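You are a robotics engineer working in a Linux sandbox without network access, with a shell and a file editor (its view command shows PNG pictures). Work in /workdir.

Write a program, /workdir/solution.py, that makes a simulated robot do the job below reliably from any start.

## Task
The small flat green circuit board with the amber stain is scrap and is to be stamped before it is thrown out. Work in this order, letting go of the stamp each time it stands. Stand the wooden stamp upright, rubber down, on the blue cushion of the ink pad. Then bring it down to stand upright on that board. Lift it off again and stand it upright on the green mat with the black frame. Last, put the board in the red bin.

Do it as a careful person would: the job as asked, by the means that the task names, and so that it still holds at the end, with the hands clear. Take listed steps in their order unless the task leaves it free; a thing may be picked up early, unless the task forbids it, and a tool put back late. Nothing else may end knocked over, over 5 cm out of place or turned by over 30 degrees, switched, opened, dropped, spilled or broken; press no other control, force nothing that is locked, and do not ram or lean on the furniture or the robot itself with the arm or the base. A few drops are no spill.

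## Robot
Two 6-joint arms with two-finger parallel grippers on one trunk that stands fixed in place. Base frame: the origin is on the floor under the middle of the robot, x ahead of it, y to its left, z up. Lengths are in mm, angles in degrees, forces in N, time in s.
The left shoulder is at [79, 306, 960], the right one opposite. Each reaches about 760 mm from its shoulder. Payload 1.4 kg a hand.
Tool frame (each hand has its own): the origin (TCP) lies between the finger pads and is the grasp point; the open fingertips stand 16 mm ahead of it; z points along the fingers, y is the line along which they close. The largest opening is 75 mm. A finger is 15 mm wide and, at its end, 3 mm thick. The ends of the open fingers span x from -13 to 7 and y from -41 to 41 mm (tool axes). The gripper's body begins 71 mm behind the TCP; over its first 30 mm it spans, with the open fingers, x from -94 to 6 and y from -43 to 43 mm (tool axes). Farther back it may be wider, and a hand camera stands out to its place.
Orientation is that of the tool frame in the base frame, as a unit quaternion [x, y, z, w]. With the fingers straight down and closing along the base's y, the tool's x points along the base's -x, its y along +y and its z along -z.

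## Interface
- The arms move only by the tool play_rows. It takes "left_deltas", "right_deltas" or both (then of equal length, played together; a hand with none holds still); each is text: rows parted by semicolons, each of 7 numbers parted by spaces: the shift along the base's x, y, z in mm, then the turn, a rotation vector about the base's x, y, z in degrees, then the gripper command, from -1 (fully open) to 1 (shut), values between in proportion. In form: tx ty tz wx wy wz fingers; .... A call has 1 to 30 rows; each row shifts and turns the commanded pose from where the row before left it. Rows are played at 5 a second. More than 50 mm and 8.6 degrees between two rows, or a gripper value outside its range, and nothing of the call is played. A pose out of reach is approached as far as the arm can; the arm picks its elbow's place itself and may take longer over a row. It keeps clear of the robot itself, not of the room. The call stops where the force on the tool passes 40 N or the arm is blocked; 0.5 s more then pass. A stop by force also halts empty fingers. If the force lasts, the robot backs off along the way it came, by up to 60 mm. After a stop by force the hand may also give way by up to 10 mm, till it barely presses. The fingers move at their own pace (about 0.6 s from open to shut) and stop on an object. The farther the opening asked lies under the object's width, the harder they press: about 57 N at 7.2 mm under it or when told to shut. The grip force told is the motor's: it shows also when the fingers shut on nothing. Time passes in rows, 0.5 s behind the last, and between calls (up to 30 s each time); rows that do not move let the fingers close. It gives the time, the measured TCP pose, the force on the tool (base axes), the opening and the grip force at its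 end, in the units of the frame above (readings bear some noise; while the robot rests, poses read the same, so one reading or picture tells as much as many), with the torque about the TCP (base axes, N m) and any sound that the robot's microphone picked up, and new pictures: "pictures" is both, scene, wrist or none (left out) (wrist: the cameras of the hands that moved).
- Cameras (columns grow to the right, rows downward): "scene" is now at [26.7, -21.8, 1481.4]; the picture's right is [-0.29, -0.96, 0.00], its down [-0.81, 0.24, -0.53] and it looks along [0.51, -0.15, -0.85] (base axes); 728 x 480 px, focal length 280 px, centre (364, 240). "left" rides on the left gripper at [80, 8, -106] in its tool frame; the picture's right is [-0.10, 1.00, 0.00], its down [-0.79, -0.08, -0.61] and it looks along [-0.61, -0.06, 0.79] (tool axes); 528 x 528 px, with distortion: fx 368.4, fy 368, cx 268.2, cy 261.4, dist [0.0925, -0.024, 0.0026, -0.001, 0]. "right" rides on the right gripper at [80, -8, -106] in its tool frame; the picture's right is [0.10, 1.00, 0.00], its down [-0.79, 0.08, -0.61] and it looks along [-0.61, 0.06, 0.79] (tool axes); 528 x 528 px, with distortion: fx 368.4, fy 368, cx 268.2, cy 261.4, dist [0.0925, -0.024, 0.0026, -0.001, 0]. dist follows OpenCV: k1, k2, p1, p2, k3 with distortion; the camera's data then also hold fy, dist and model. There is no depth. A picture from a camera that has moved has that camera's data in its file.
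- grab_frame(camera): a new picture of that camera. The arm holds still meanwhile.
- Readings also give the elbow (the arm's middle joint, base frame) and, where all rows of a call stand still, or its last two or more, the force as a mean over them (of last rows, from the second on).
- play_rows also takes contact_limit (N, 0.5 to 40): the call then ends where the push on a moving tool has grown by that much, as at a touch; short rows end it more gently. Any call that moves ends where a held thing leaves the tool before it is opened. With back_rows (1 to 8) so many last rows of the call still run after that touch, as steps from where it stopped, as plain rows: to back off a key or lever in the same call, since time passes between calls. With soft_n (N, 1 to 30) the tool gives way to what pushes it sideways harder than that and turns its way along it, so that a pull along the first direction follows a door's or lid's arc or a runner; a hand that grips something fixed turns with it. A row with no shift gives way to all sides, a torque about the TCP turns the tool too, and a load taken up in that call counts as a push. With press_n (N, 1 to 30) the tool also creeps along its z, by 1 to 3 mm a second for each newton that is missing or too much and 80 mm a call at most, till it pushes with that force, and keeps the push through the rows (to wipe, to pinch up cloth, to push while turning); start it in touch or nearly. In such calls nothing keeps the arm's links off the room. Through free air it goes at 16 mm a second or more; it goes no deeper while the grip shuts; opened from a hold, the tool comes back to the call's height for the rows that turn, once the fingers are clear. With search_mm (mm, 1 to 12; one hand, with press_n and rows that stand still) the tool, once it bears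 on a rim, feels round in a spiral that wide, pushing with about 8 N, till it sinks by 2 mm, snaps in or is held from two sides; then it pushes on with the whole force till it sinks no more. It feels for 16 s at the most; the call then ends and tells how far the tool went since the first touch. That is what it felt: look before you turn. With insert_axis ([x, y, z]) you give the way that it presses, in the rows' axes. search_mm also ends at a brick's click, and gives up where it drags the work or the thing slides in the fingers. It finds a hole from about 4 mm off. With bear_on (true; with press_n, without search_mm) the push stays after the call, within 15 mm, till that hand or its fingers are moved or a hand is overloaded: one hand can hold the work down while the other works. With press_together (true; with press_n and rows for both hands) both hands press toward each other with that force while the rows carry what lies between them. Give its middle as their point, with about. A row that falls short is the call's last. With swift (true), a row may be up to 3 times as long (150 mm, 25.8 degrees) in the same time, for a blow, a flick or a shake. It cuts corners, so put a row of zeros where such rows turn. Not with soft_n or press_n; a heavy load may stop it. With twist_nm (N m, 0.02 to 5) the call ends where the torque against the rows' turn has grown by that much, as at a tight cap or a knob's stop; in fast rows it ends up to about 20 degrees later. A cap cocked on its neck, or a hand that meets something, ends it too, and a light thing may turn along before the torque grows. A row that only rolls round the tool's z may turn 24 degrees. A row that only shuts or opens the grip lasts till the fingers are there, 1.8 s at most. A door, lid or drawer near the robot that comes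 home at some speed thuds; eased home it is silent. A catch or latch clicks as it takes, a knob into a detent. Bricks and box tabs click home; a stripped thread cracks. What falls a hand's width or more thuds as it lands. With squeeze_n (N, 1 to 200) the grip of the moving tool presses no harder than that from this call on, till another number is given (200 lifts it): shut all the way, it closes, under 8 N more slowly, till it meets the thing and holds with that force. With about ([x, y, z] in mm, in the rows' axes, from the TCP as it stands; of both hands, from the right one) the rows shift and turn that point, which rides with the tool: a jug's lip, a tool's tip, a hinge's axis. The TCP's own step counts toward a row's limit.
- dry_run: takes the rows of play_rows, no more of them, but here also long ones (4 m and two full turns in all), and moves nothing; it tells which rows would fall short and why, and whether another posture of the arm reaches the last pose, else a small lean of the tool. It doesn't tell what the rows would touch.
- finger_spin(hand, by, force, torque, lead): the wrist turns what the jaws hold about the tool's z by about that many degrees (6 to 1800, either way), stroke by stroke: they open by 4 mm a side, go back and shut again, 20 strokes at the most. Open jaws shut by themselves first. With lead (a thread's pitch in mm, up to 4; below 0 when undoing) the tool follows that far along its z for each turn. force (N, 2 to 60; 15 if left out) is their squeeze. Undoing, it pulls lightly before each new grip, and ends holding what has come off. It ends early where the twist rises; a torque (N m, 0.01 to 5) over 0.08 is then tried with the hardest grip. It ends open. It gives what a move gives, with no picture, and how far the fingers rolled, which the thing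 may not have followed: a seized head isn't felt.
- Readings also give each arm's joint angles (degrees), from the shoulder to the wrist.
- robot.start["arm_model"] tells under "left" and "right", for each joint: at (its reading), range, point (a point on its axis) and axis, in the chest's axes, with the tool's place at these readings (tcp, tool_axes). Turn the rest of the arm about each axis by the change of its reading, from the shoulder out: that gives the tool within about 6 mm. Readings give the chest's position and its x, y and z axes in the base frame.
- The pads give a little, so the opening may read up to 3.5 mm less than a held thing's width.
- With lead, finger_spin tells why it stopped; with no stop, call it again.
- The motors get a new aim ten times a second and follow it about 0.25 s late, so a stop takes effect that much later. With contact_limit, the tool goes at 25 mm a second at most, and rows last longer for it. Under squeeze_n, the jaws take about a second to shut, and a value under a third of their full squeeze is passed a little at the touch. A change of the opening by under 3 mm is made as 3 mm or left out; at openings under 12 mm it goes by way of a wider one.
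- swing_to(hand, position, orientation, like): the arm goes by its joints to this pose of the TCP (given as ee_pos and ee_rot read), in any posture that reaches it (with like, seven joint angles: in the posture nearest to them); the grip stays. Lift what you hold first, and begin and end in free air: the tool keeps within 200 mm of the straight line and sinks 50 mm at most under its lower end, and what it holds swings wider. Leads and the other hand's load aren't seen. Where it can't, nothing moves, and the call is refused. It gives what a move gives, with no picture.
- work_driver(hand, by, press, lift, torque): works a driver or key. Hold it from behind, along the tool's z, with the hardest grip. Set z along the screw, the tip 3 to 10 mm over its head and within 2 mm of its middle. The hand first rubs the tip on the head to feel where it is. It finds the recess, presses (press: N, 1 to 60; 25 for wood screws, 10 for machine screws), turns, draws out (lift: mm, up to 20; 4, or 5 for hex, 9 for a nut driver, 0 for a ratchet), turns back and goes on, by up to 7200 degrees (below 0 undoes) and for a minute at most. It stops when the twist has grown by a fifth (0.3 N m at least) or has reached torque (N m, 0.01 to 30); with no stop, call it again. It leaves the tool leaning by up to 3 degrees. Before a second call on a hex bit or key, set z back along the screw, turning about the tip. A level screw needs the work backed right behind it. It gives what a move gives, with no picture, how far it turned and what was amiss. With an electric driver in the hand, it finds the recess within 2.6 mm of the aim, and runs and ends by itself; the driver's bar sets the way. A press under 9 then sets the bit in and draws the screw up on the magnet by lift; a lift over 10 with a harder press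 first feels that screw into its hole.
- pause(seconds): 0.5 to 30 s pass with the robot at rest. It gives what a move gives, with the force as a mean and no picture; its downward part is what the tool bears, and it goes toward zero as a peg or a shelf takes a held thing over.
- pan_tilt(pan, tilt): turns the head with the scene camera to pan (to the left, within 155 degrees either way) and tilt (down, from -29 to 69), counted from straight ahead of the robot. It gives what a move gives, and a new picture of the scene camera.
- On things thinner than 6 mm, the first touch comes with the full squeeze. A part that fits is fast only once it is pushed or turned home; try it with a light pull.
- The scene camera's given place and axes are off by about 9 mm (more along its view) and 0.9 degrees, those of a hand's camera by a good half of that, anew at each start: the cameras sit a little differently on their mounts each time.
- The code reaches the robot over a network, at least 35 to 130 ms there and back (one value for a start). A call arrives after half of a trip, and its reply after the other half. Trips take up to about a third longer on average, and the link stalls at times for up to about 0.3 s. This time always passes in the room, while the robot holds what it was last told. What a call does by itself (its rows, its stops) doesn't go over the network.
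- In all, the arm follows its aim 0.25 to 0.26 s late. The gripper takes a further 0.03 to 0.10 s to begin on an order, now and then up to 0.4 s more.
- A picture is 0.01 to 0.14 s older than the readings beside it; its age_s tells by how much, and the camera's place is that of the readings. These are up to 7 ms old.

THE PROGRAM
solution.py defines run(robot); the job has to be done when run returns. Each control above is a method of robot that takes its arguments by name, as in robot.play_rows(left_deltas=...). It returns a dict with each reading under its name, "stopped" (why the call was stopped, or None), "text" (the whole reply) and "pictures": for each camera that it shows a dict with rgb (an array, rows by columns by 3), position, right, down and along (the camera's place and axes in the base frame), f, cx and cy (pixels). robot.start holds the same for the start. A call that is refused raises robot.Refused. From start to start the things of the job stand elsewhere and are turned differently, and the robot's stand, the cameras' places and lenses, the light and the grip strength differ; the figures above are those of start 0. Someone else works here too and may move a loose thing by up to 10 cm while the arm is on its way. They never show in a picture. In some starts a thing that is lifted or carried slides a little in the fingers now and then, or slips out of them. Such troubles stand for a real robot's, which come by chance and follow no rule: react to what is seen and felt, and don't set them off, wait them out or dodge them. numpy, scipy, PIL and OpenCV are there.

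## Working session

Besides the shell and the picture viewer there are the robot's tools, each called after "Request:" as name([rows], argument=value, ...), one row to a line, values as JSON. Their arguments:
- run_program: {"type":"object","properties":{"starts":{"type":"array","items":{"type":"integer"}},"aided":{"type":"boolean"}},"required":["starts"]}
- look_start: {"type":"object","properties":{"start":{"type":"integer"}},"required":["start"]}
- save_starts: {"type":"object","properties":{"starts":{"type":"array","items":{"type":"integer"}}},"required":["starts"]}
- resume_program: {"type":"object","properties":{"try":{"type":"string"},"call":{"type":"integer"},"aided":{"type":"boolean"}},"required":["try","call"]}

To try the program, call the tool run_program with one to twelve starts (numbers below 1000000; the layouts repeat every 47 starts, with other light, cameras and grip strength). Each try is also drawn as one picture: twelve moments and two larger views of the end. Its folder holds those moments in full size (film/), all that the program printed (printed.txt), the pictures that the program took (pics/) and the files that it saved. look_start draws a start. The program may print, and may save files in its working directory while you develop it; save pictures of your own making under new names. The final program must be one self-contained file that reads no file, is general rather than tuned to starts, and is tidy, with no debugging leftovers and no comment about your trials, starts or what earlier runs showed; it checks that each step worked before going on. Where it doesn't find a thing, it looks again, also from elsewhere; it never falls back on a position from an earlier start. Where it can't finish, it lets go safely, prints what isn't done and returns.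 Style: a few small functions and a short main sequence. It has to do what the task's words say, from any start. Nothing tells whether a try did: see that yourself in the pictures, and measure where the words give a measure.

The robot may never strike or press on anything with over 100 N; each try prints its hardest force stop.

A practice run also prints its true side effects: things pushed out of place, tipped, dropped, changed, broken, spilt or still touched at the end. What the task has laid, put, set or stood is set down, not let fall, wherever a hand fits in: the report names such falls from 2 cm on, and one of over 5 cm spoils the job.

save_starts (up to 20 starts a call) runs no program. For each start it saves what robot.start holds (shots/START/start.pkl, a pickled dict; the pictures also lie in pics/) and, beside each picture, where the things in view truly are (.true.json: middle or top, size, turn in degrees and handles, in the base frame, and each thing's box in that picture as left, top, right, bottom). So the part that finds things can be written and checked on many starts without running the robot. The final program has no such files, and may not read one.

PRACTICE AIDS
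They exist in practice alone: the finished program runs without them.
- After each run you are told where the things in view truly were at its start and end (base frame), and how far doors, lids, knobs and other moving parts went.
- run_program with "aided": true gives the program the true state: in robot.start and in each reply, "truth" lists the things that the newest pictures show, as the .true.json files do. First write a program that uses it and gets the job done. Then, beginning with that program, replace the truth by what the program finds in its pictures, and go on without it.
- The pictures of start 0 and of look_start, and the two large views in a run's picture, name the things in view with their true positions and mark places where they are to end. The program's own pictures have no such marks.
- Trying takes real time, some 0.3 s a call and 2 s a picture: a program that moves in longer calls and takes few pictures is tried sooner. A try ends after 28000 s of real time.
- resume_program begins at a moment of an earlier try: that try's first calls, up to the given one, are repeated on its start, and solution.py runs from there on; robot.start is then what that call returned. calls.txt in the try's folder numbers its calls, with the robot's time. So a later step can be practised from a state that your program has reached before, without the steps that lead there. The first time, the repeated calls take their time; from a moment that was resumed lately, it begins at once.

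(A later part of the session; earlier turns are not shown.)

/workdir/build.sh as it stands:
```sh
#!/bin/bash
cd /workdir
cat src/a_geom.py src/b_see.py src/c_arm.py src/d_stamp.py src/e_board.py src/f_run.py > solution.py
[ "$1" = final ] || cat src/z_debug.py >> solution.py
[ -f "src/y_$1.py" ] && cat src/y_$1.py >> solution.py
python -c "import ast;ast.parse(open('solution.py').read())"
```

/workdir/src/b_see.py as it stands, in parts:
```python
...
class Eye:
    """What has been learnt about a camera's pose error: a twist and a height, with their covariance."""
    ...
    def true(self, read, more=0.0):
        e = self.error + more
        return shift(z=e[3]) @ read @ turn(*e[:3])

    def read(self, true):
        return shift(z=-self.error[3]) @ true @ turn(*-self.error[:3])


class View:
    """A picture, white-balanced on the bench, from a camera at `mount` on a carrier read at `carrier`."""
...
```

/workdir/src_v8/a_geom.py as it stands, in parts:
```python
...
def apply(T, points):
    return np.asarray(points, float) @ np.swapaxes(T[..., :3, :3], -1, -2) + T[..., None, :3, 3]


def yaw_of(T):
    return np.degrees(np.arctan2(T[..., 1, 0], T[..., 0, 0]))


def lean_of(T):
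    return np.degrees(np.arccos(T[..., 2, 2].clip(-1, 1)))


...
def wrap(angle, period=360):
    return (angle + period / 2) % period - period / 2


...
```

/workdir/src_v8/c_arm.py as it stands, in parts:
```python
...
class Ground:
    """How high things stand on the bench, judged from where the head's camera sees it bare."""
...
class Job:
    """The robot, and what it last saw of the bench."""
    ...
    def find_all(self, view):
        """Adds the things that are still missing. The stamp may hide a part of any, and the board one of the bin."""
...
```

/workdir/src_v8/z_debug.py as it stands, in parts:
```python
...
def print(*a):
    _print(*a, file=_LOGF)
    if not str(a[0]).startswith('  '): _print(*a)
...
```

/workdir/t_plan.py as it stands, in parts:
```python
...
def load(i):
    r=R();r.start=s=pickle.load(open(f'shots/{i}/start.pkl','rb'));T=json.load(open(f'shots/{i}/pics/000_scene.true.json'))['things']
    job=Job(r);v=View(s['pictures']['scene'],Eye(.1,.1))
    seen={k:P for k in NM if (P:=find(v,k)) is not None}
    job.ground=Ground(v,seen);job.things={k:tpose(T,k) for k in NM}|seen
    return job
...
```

```bash
cd /workdir; cat src/e_board.py src/f_run.py; cat t_scene.py
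```

```text
# ---------------------------------------------------------------- the board

BOARD = box(range(-80, 81, 20), range(-50, 51, 25), (2.4,))
INSET = 16  # the grip lies this far inside both edges of a corner
FAR = 120  # from farther behind the bench's edge, the board is first slid only part of the way
PITCH = 20  # the hand points down by this much to pick the board up
TIPS = shift(-3, 0, -16)  # from a spot between the fingertips to the TCP
# The board is larger than the bin's floor. It goes in aslant, low corner first, into a corner at the bin's front (-1)
# or back (1): distance from the end wall and from the side wall, pitch and roll; on entering, and when seated.
SLANTS = {-1: ((24, 22, 20, 25), (3, 0, 16, 18.5)), 1: ((32, 22, 14.5, 31), (13, 0, 11.5, 24))}


def board_grips():
    """Ways to pinch a corner, as the corner's signs, the heading of the fingers and the hand's roll."""
    return [((sx, sy), np.degrees(np.arctan2(-sy * np.sin(a), -sx * np.cos(a))), roll)
            for sx, sy, a, roll in product((-1, 1), (-1, 1), np.radians(range(-10, 101, 10)), (-90, 90))]


def grip_spot(grip):
    """The pinched spot in the board's frame, its x along the fingers."""
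    (sx, sy), heading, _ = grip
    return shift(sx * (80 - INSET), sy * (50 - INSET), 3.2) @ turn(z=heading)


def scoop_poses(grip):
    """Tool poses in the board's frame: before the corner, with a finger under it, and with it raised and pinched."""
    spot, hand = grip_spot(grip), aim(0, 90 - PITCH) @ turn(z=grip[2])
    length = apply(inv(spot), BOARD)[:, 0].max()
    return spot @ shift([-45, 11, 11], 0, [18, 16, length * np.sin(np.radians(PITCH)) + 8]) @ hand


def held_board(grip):
    """The pinched board's pose in the tool frame."""
    return inv(grip_spot(grip) @ aim(0, 90) @ turn(z=grip[2]))


def bin_poses(corner, end):
    """Poses of a board held by this corner, in the bin's frame: over the bin, entered, and seated."""
    flip = -end * corner[0]
    side = -flip * corner[1]
    poses = [shift(end * (75.5 - dx), side * (47 - dy), 3) @ turn(y=end * pitch) @ turn(x=-side * roll)
             @ turn(z=90 - 90 * flip) @ shift(80 * corner[0], 50 * corner[1], -2.4)
             for dx, dy, pitch, roll in SLANTS[end]]
    return np.array([shift(z=60) @ poses[0], *poses])


def bin_risk(job, arm, frame, corner, held):
    """The risk of putting the board in, toward either end of the bin."""
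    tools = frame @ np.array([bin_poses(corner, end) for end in SLANTS]) @ inv(held)
    ease = np.minimum(arm.ease(tools).min(1), arm.ease(tools[:, -1] @ shift(z=-30)))
    return risk(ease, 5) + risk(job.ground.clearance(tools, GRIPPER).min(1) + 25, 8)


def scoop_risk(job, arm, boards, grip):
    """The risk of picking the board up with this grip, for each of the board's poses."""
    tools = boards[:, None] @ scoop_poses(grip)
    points = apply(tools[:, 1], HAND)
    gap = job.ground.edge - np.where(points[..., 2] < BENCH + 5, points[..., 0], 0).max(-1)
    room = job.ground.clearance(tools, GRIPPER).min(1)
    return risk(arm.ease(tools).min(1), 5) + risk(gap - 3, 4) + risk(room, 8) + job.staleness(tools[:, 1])


def plan_board(job, arm, board, slack):
    """The grip for picking the board up where it lies, or else (None, where to slide it to gain more than `slack`)."""
    edge = job.ground.edge
    x, dy, dyaw = grid(range(26, 48, 4), range(-150, 151, 30), range(-60, 61, 10))
    goals = shift(edge + x, board[1, 3] + dy, BENCH) @ turn(z=yaw_of(board) + dyaw)
    sweep = np.array([nudged(board, np.outer(step(board, goal), (0.3, 0.6, 1))) for goal in goals])
    bumps = np.mean([job.ground.clearance(sweep, [point]) < -9 for point in BOARD], (0, 2))
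    slide = (risk(x - 20.0, 4) + abs(dy) / 600 + abs(dyaw) / 200 + 3 * bumps ** 0.5 + 10 * bumps
             + risk(0.5 * distance(goals, board) + 3 - abs(dyaw), 4))
    boards, grips = np.array([board, *goals]), board_grips()
    costs = np.array([scoop_risk(job, arm, boards, grip)
                      + bin_risk(job, arm, job.things['bin'], grip[0], held_board(grip)).min()
                      for grip in grips])
    best = (costs[:, 1:].min(0) + slide).argmin()
    if costs[:, 0].min() < min(costs[:, 1 + best].min() + slide[best] + slack, 1.5):
        return grips[costs[:, 0].argmin()], None
    if costs[:, 1 + best].min() > 2:
        raise Trouble('no grip takes the board to the bin')
    return None, goals[best]


def plan_slide(job, board, goal):
    """The arm, and its hand's pose in the board's frame, for sliding the board with both fingertips."""
    x, y, azimuth, tilt = grid((-25, 0, 25), (-15, 0, 15), range(-90, 91, 10), range(10, 36, 5))
    hands = shift(x, y, 4) @ aim(azimuth - yaw_of(board), tilt) @ TIPS
    tools = nudged(board, np.outer(step(board, goal), np.linspace(0, 1, 5)))[:, None] @ hands
    on_board = ((80, 50) - abs(apply(hands, FINGERS[:4])[..., :2])).min((1, 2))
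    on_bench = apply(tools, FINGERS[:4])[..., 0].min((0, 2)) - job.ground.edge
    cost = (risk(on_board, 4) + risk(on_bench - 5, 6) + risk(job.ground.clearance(tools, GRIPPER).min(0), 8)
            + tilt / 150 + np.hypot(x, y) / 80)
    costs = np.array([cost + risk(arm.ease(np.array([*tools, shift(z=45) @ tools[0]])).min(0), 5)
                      + 0.2 * (arm.name == 'left') for arm in job.arms])
    side, best = np.unravel_index(costs.argmin(), costs.shape)
    return job.arms[side], hands[best]


def slide_board(job, board, goal):
    """Presses both fingertips on the board and draws it to the goal. Gives the board's pose after that."""
    arm, hand = plan_slide(job, board, goal)
    job.park(but=arm)
    arm.travel(shift(z=45) @ board @ hand, job.ground)
    arm.settle(shift(z=30) @ board @ hand)
    seen = find(arm.look(), 'board', board)
    if not agree(seen, board, 35):
        raise Trouble('the board is not where it was')
    if distance(seen, board) > 12:
        arm.settle(shift(z=25) @ seen @ hand)
    arm.touch_down(seen @ hand, 9)
    start = arm.pose()
    goal = shift(max(0, (seen - board)[0, 3]), (seen - board)[1, 3]) @ goal @ inv(seen) @ start
    for _ in range(6):
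        miss = step(arm.pose(), goal) * (1, 1, 0, 0, 0, 1)
        if norm(miss[:2]) > 6 or abs(miss[0]) > 3:
            arm.follow(arm.line(nudged(arm.command, miss)), 14)
    arm.relax()
    moved = arm.pose() @ inv(start) @ board
    arm.move(shift(z=45) @ arm.pose())
    return shift(*moved[:2, 3], BENCH) @ turn(z=yaw_of(moved))


def measure_edge(job, arm):
    """Finds the board with the hand's camera and, once it lies near, the bench's edge in the same view."""
    for board, view in islice(job.sightings(arm, 'board'), 3):
        edges = front_edge(view, job.ground.edge + np.arange(-55, 75, 0.7), board[1, 3] + np.arange(-170, 170, 2))
        if len(edges) >= 8:
            job.ground.edge = np.median(edges)
        if len(edges) >= 8 or board[0, 3] > job.ground.edge + FAR:
            return


def bring_to_edge(job, arm):
    """Slides the board till a corner juts out over the bench's edge. Gives the grip for that corner."""
    for slack in (0.3, 0.3, 0.4, 0.6, 0.9, 1.5):
        measure_edge(job, arm)
        board = job.things['board']
        grip, goal = plan_board(job, arm, board, slack)
        if grip is not None:
            return grip
        caution = 30 * (board[0, 3] > job.ground.edge + FAR)
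        job.things['board'] = slide_board(job, board, shift(x=caution) @ goal)
    raise Trouble('the board does not come to the edge')


def board_past_arm(job, arm, guess, spread):
    """The board's pose as the head's camera shows it; the guess itself where the arm hides nearly all of it."""
    view = job.head_view()
    view.hidden |= view.draw([arm.forearm()], np.eye(4))
    return guess if view.hidden[view.draw(SHAPES['board'], guess)].mean() > 0.8 else track(view, 'board', guess, spread)


def board_in_hand(job, arm, held, gap):
    """The board's pose in the tool frame: it may have slid between the pads.

    `gap` is the shift from where the head's camera shows things nearby to where the arm finds them.
    """
    expected = inv(gap) @ arm.pose() @ held
    seen = board_past_arm(job, arm, expected, (25, 25, 5, 3, 3, 20))
    if not agree(seen, expected, 45, 45) or arm.width() > 8:
        raise Trouble('the board is not in the hand')
    slid = step(np.eye(4), inv(arm.pose()) @ gap @ seen @ inv(held))
    beyond_noise = 1 - 4 / max(4, norm(slid[[0, 2]]))
    held = shift(*slid[:3] * (1, 0, 1) * beyond_noise) @ turn(y=slid[4]) @ held
    arm.load = apply(held, BOARD)
    return held


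def scoop_board(job, arm, grip):
    """Brings a finger under the jutting corner, raises the corner to the slant of the hand and pinches it."""
    before, tools = job.things['board'], scoop_poses(grip)
    job.tried.append(before @ tools[1])
    _, front, under, raised = job.approach(arm, 'board', lambda _: np.array([shift(z=45) @ tools[0], *tools]))
    board = front @ inv(tools[0])
    job.ground.edge += board[0, 3] - before[0, 3]
    arm.settle(front)
    seen = board_past_arm(job, arm, before, (25, 25, 0.5, 0.2, 0.2, 8))
    if not agree(board, before, 50, 15) or not agree(seen, board, 45, 15):
        raise Trouble('the board is not where it was')
    way = [arm.command]
    arm.settle(under, 12)
    way.append(arm.command)
    rise = arm.line(nudged(arm.eye.read(raised), arm.bias))[20::20]
    arm.play(rise, np.linspace(OPEN, 0, len(rise)))
    arm.grip(0)
    arm.way_back = [arm.command, *way[::-1]]
    arm.move(shift(z=45) @ raised, 15)
    return board_in_hand(job, arm, held_board(grip), shift(*(board - seen)[:2, 3]))


def seat_board(job, arm, corner, held):
    """Brings the board over the bin by sight, lowers it by feel, slides it home, lets go and backs out."""
    def tools(frame):
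        return bin_poses(corner, list(SLANTS)[bin_risk(job, arm, frame, corner, held).argmin()]) @ inv(held)

    over, entered, seated = job.approach(arm, 'bin', tools)
    arm.settle(shift(z=-20) @ over)
    height = arm.touch_down(entered, 5)
    arm.move(shift(z=height + 7) @ seated, 8)
    arm.touch_down(shift(z=height - 8) @ seated, 5)
    arm.relax()
    arm.grip(16)
    arm.move(arm.pose() @ shift(z=-60), 10)


def board_in_bin(job):
    """Whether the head's camera shows the board's green amid the red of the bin."""
    job.park()
    view = job.head_view()
    around = 'bin' in job.things and view.draw(SHAPES['bin'], job.things['bin'], 25)
    red, green = view.coloured('bin') & around, view.coloured('board') & around
    if red.sum() < 40:
        return False
    inside = solid('bin', red)[1] > 0
    return (green & inside).sum() > max(0.15 * inside.sum(), 0.4 * green.sum())


def bin_board(job):
    """Gets the board off the bench by way of the bench's edge, and puts it in the bin."""
    arm = job.arms[1]
    if board_in_bin(job):
        return
    job.survey('board', 'bin')
    if not arm.calibrated:
        job.calibrate(arm)
    next(job.sightings(arm, 'bin'))
    grip = bring_to_edge(job, arm)
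    held = scoop_board(job, arm, grip)
    seat_board(job, arm, grip[0], held)
    if not board_in_bin(job):
        raise Trouble('the board is not in the bin')


# ---------------------------------------------------------------- the job

def attempt(job, action, *args):
    """Tries a step a few times, with empty hands and a new look each time. Tells whether it was done."""
    job.tried = []
    for _ in range(6):
        try:
            action(job, *args)
            return True
        except Exception as trouble:
            print(f'Setback: {trouble}.')
            job.let_go()
    return False


def run(robot):
    job = Job(robot)
    steps = [(f'stand the stamp on the {name}', stand_stamp, name) for name in ('cushion', 'board', 'mat')]
    steps += [('put the board in the bin', bin_board), ('leave the stamp on the mat', leave_stamp)]
    attempt(job, Job.align)
    while steps and attempt(job, *steps[0][1:]):
        steps.pop(0)
    attempt(job, Job.park)
    print('Not done: ' + '; '.join(step[0] for step in steps) + '.' if steps else 'Done.')
import sys,pickle,json,time
exec(open('src/a_geom.py').read()+open('src/b_see.py').read())
np.set_printoptions(precision=1,suppress=True,linewidth=200)
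NM={'mat':'cleaning jig','board':'freshly soldered board','cushion':'ink pad','bin':'red reject bin','stamp':'rubber stamp'}
E={k:[] for k in NM};t0=time.time()
for i in range(60):
    s=pickle.load(open(f'shots/{i}/start.pkl','rb'));T=json.load(open(f'shots/{i}/pics/000_scene.true.json'))['things']
    v=View(s['pictures']['scene'],Eye(.6,7))
    for k,n in NM.items():
        t=[t for t in T if t['name']==n and ('top' in t)==(k=='cushion')][0]
        P=find(v,k)
        if P is None: print(i,k,'none',np.array(v.last));continue
        c=apply(P,[[3.5 if k=='bin' else 0,0,0]])[0]
        e=np.r_[c[:2]-t.get('top',t.get('centre'))[:2],wrap(yaw_of(P)-t['yaw'],360 if k=='bin' else 180),lean_of(P),v.last*100]
        if abs(e[:2]).max()>30 or abs(e[2])>10 or e[3]>10: print(i,k,e)
        else: E[k].append(e)
for k,e in E.items(): e=np.array(e);print(k,len(e),'mean',e.mean(0),'sd',e.std(0),'min',e.min(0),'max',e.max(0))
print(time.time()-t0)
```

```bash
cd /workdir; cat > t_scene2.py <<'EOF'
import sys,pickle,json,time
exec(open('src/a_geom.py').read()+open('src/b_see.py').read()+open('src/c_arm.py').read())
np.set_printoptions(precision=1,suppress=True,linewidth=200)
NM={'mat':'cleaning jig','board':'freshly soldered board','cushion':'ink pad','bin':'red reject bin','stamp':'rubber stamp'}
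E={k:[] for k in NM};t0=time.time()
for i in range(1000+int(sys.argv[1]),1100,2):
    s=pickle.load(open(f'shots/{i}/start.pkl','rb'));T=json.load(open(f'shots/{i}/pics/000_scene.true.json'))['things']
    v=View(s['pictures']['scene'],Eye(.1,.1))
    job=Job.__new__(Job);job.things={}
    job.find_all(v)
    try: g=Ground(v,job.things); 
    except Trouble as e: print(i,e)
    for k,n in NM.items():
        t=[t for t in T if t['name']==n and ('top' in t)==(k=='cushion')]
        P=job.things.get(k)
        if not t:
            print(i,k,'not in truth',None if P is None else P[:3,3]);continue
        t=t[0]
        if P is None: print(i,k,'none');continue
        c=apply(P,[[3.5 if k=='bin' else 0,0,0]])[0]
        e=np.r_[c[:2]-t.get('top',t.get('centre'))[:2],wrap(yaw_of(P)-t['yaw'],360 if k=='bin' else 180),lean_of(P)]
        if abs(e[:2]).max()>30 or abs(e[2])>10 or e[3]>10: print(i,k,e)
        else: E[k].append(e)
for k,e in E.items(): e=np.array(e);print(k,len(e),'mean',e.mean(0),'sd',e.std(0),'min',e.min(0),'max',e.max(0))
print(time.time()-t0)
EOF
export OMP_NUM_THREADS=1 OPENBLAS_NUM_THREADS=1; (python t_scene2.py 0 > /tmp/s0.txt 2>&1 & python t_scene2.py 1 > /tmp/s1.txt 2>&1; wait); cat /tmp/s0.txt /tmp/s1.txt
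```

```text
1004 bin [ -7.3   9.7 -90.3   0. ]
1016 bin [ -15.3   32.3 -155.6    0. ]
1018 bin [-18.8  17.3 178.7   0. ]
1022 bin none
1030 bin none
1036 bin none
1038 bin none
1042 bin none
1050 bin [  6.5   3.8 174.    0.1]
1054 bin [ -4.4  11.1 179.8   0.1]
1068 mat [33.4 -3.4 -0.5  0.1]
1074 mat [40.8  5.4  0.7  0.1]
1076 mat [33.5 -6.2  0.3  0.1]
1080 bin none
1084 bin [25.8  4.2 89.3  0. ]
1086 bin none
1090 bin none
1098 mat [35.2 -9.3 -0.8  0.2]
1098 bin [  15.7  -26.4 -170.1    0. ]
1098 stamp [32.5 11.1 -0.1  0.1]
mat 46 mean [3.6 4.1 0.  0.1] sd [9.8 9.1 0.7 0.1] min [-20.  -21.5  -1.4   0. ] max [23.7 27.   1.5  0.2]
board 50 mean [ 4.1  3.2 -0.2  0.1] sd [9.6 8.3 0.6 0. ] min [-18.  -18.5  -1.7   0. ] max [24.6 24.2  1.1  0.1]
cushion 50 mean [2.3 3.6 0.  0. ] sd [9.6 7.7 0.6 0. ] min [-17.3 -16.2  -1.5   0. ] max [26.4 23.2  1.8  0.1]
bin 35 mean [5.2 0.5 0.2 0. ] sd [9.6 8.7 0.8 0. ] min [-17.6 -13.5  -1.6   0. ] max [26.9 18.6  1.6  0.1]
stamp 49 mean [ 2.5  4.5 -0.   0.1] sd [9.5 9.  1.9 0.1] min [-12.9 -13.8  -6.3   0. ] max [28.  26.8  7.5  0.3]
165.82592391967773
1003 bin [  11.4    8.5 -178.7    0. ]
1033 bin none
1037 bin [-21.1  11.9 179.1   0. ]
1039 bin none
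1043 bin none
1051 bin [  22.4  -19.5 -170.3    0. ]
1063 mat [ 33.  -11.6   1.6   0.1]
1063 bin [ 35.  -20.9   1.7   0. ]
1065 bin [ 15.9   9.  178.6   0. ]
1069 bin none
1077 bin none
1083 bin none
1085 bin none
1089 bin none
1091 bin none
1097 bin [  18.8  -10.4 -177.3    0. ]
mat 49 mean [ 3.  -2.   0.1  0.1] sd [13.1  9.3  0.7  0.1] min [-29.3 -22.4  -1.7   0. ] max [24.7 18.3  2.4  0.2]
board 50 mean [ 2.8 -2.3 -0.2  0.1] sd [10.3  7.9  0.7  0. ] min [-23.6 -20.6  -1.8   0. ] max [23.3 13.3  1.   0.1]
cushion 50 mean [ 0.9 -2.5  0.   0. ] sd [10.2  7.8  0.7  0. ] min [-20.5 -20.   -1.6   0. ] max [19.5 17.   1.5  0.1]
bin 35 mean [ 1.9 -2.7 -0.   0. ] sd [ 9.1 10.2  1.   0. ] min [-13.2 -25.3  -2.2   0. ] max [19.  13.3  2.8  0.1]
stamp 50 mean [ 0.6 -3.   0.1  0.1] sd [11.   8.8  1.5  0.1] min [-24.1 -22.4  -6.3   0. ] max [19.7 22.8  2.4  0.2]
160.4818160533905
```

```bash
cd /workdir; cat > /tmp/mm.py <<'EOF'
import pickle,json,numpy as np,cv2
L=[1004,1016,1018,1022,1030,1036,1038,1042,1050,1054,1080,1084,1086,1090,1098,1003,1033,1037,1039,1043,1051,1065,1069,1077,1083,1085,1089,1091,1097]
tiles=[]
for i in L:
    s=pickle.load(open(f'shots/{i}/start.pkl','rb'));T=json.load(open(f'shots/{i}/pics/000_scene.true.json'))['things']
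    t=[t for t in T if t['name']=='red reject bin'][0]
    b=[v for k,v in t.items() if 'box' in k][0]
    im=np.pad(s['pictures']['scene']['rgb'],((80,80),(80,80),(0,0)))
    cx,cy=int((b[0]+b[2])/2)+80,int((b[1]+b[3])/2)+80
    c=cv2.resize(im[cy-55:cy+55,cx-55:cx+55],(190,190))
    cv2.putText(c,str(i),(3,15),0,.5,(0,0,255),1);tiles.append(c)
while len(tiles)%6: tiles.append(tiles[0]*0)
cv2.imwrite('/tmp/m.png',np.vstack([np.hstack(tiles[k:k+6]) for k in range(0,len(tiles),6)])[...,::-1])
EOF
python /tmp/mm.py
```

```text
Traceback (most recent call last):
  File "/tmp/mm.py", line 7, in <module>
    b=[v for k,v in t.items() if 'box' in k][0]
      ~~~~~~~~~~~~~~~~~~~~~~~~~~~~~~~~~~~~~~^^^
IndexError: list index out of range
```

View /tmp/m.png

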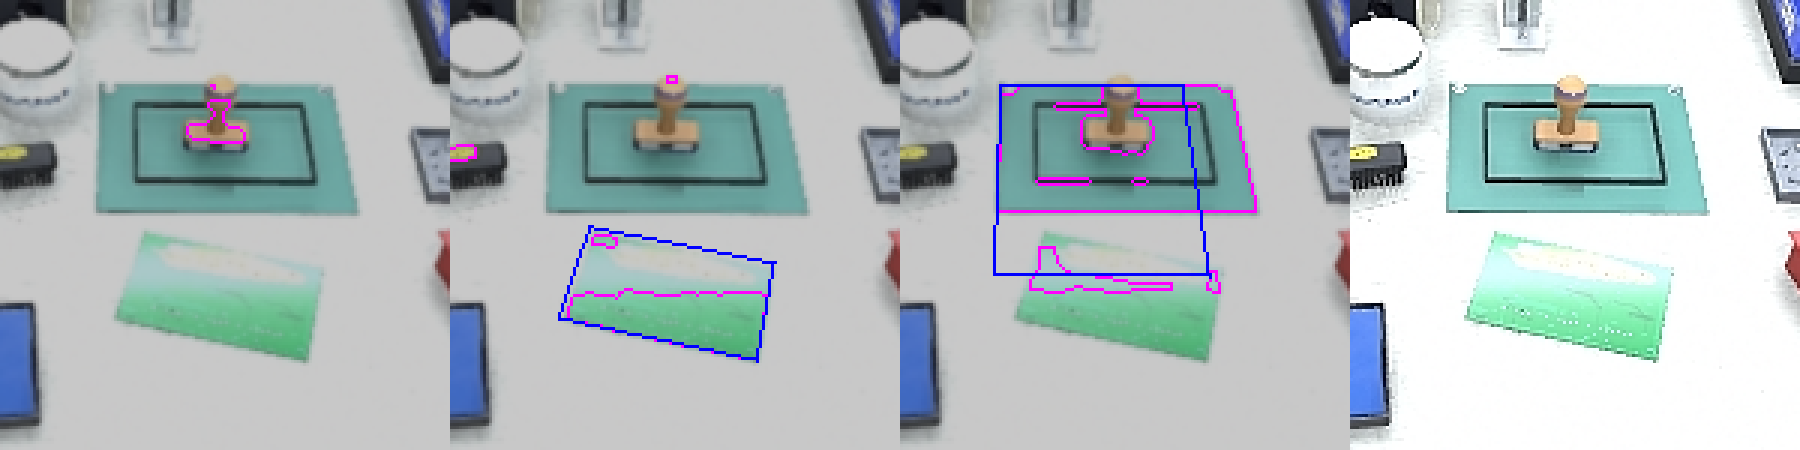

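```bash
cd /workdir; python -c "
import json;T=json.load(open('shots/1004/pics/000_scene.true.json'));print([t for t in T['things'] if 'bin' in t['name']])"
sed -i "s/b=\[v for k,v in t.items() if 'box' in k\]\[0\]/b=[v for k,v in t.items() if isinstance(v,list) and len(v)==4][0]/" /tmp/mm.py; python /tmp/mm.py
```

```text
[{'name': 'red reject bin', 'centre': [411.0, -501.0, 907.0], 'size': [163.0, 106.0, 44.0], 'yaw': 175.0, 'tilt': 0, 'foot_top_z': [885.0, 929.0], 'box': [508, 227, 599, 287]}]Traceback (most recent call last):
  File "/tmp/mm.py", line 7, in <module>
    b=[v for k,v in t.items() if isinstance(v,list) and len(v)==4][0]
      ~~~~~~~~~~~~~~~~~~~~~~~~~~~~~~~~~~~~~~~~~~~~~~~~~~~~~~~~~~~~^^^
IndexError: list index out of range
```

View /tmp/m.png

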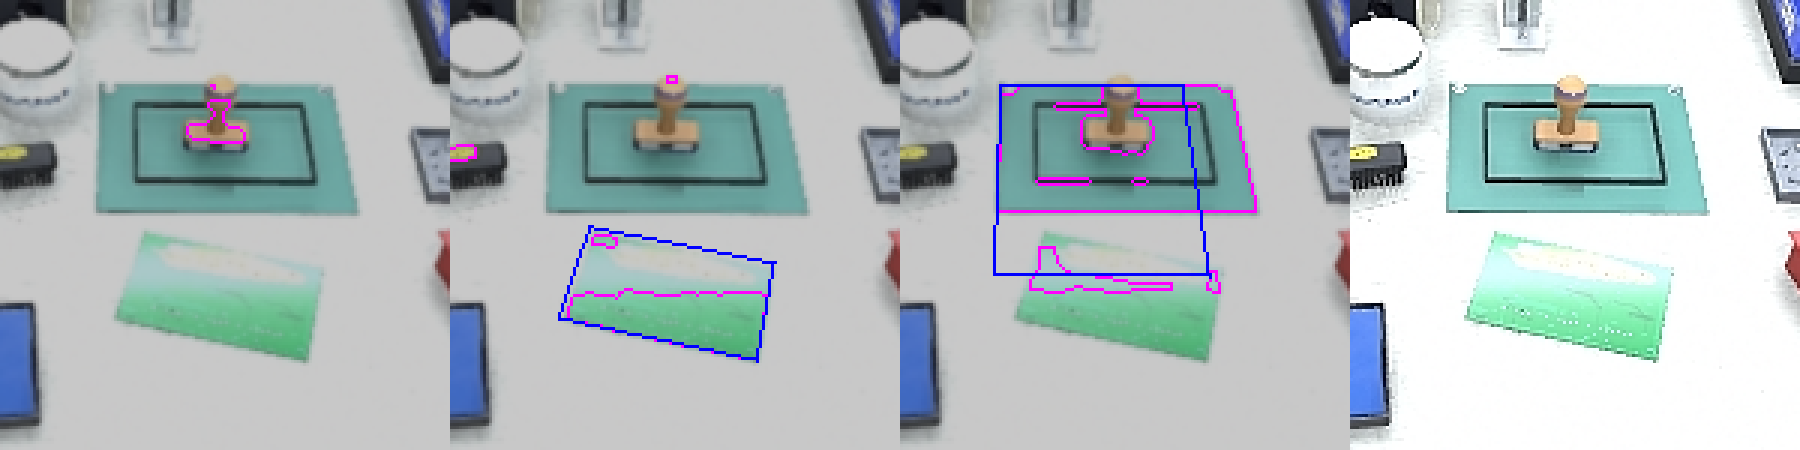

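```bash
cd /workdir; python - <<'EOF'
s=open('/tmp/mm.py').read()
s=s.replace("    b=[v for k,v in t.items() if isinstance(v,list) and len(v)==4][0]\n","    p=s['pictures']['scene'];d=np.array(t['centre'])-p['position'];u=p['cx']+p['f']*(d@p['right'])/(d@p['along']);v=p['cy']+p['f']*(d@p['down'])/(d@p['along']);b=[u,v,u,v]\n")
open('/tmp/mm.py','w').write(s)
EOF
python /tmp/mm.py && echo ok
```

```text
Traceback (most recent call last):
  File "/tmp/mm.py", line 7, in <module>
    p=s['pictures']['scene'];d=np.array(t['centre'])-p['position'];u=p['cx']+p['f']*(d@p['right'])/(d@p['along']);v=p['cy']+p['f']*(d@p['down'])/(d@p['along']);b=[u,v,u,v]
                                        ~^^^^^^^^^^
KeyError: 'centre'
```

```bash
cd /workdir; python - <<'EOF'
import json
for i in [1016,1018,1022,1030,1036]:
    T=json.load(open(f'shots/{i}/pics/000_scene.true.json'));print(i,[t for t in T['things'] if 'bin' in t['name']])
EOF
```

```text
1016 [{'name': 'red reject bin', 'top': [488.0, -437.0, 888.0], 'size': [144.0, 88.0], 'yaw': -88.0}, {'name': 'red reject bin', 'centre': [488.0, -438.0, 907.0], 'size': [163.0, 106.0, 44.0], 'yaw': -88.0, 'tilt': 0, 'foot_top_z': [885.0, 929.0], 'box': [447, 254, 505, 304]}]
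1018 [{'name': 'red reject bin', 'centre': [479.0, -503.0, 907.0], 'size': [163.0, 106.0, 44.0], 'yaw': -122.0, 'tilt': 0, 'foot_top_z': [885.0, 929.0], 'box': [474, 198, 557, 252]}]
1022 [{'name': 'red reject bin', 'centre': [549.0, -497.0, 907.0], 'size': [163.0, 106.0, 44.0], 'yaw': 61.0, 'tilt': 0, 'foot_top_z': [885.0, 929.0], 'box': [413, 147, 465, 159]}]
1030 [{'name': 'red reject bin', 'centre': [541.0, -414.0, 907.0], 'size': [163.0, 106.0, 44.0], 'yaw': -59.0, 'tilt': 0, 'foot_top_z': [885.0, 929.0], 'box': [437, 224, 494, 284]}]
1036 [{'name': 'red reject bin', 'centre': [576.0, -465.0, 907.0], 'size': [163.0, 106.0, 44.0], 'yaw': -177.0, 'tilt': 0, 'foot_top_z': [885.0, 929.0], 'box': [487, 236, 551, 264]}]
```

```bash
cd /workdir; sed -i "s/if t\['name'\]=='red reject bin'\]/if t['name']=='red reject bin' and 'centre' in t]/" /tmp/mm.py; python /tmp/mm.py && echo ok
```

```text
ok
```

View /tmp/m.png

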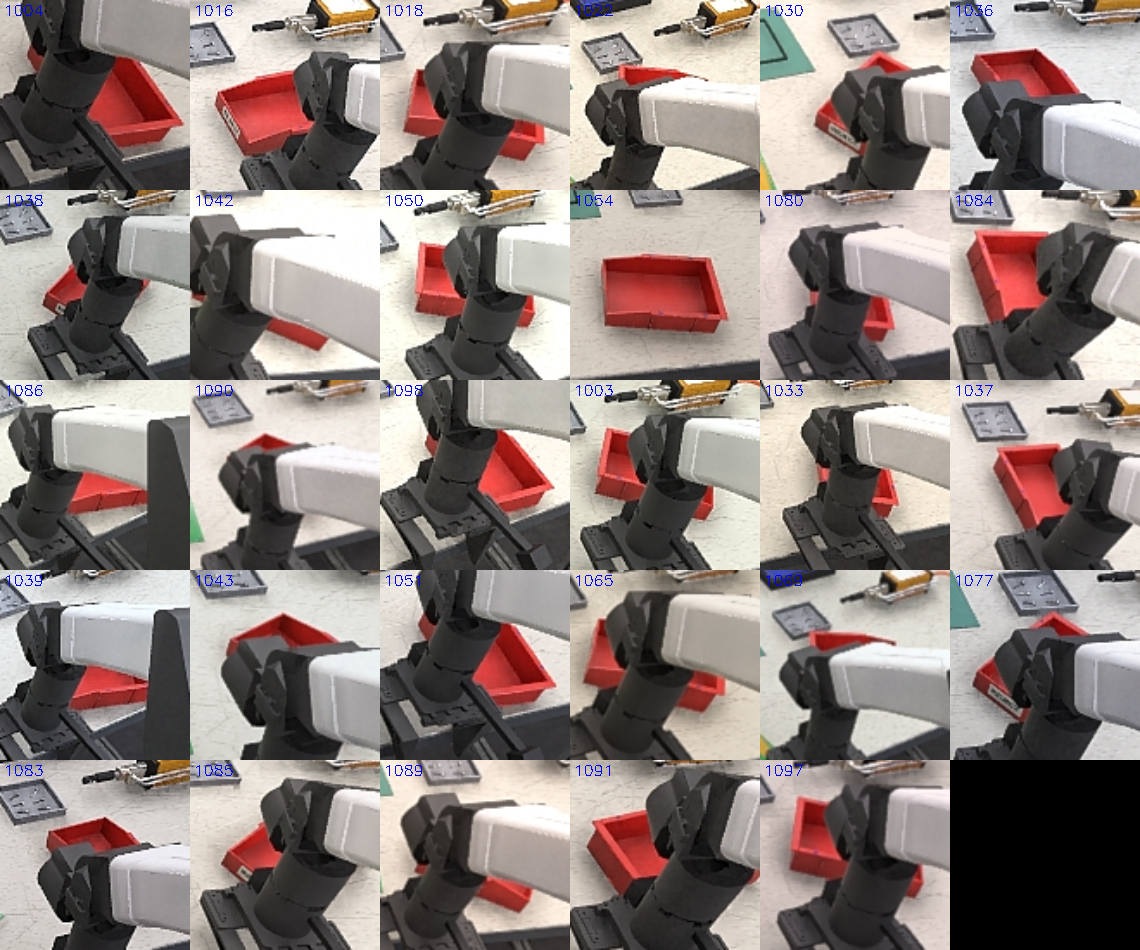

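```bash
cd /workdir; awk 'length>120{print FILENAME": "FNR}' src/[a-f]*.py; ./build.sh final; cp -r src src_v9; wc solution.py; tail -5 solution.py; python -m pyflakes solution.py 2>&1 | head
```

```text
 1247  7894 60628 solution.py
    attempt(job, Job.align)
    while steps and attempt(job, *steps[0][1:]):
        steps.pop(0)
    attempt(job, Job.park)
    print('Not done: ' + '; '.join(step[0] for step in steps) + '.' if steps else 'Done.')
python3.13: No module named pyflakes
```

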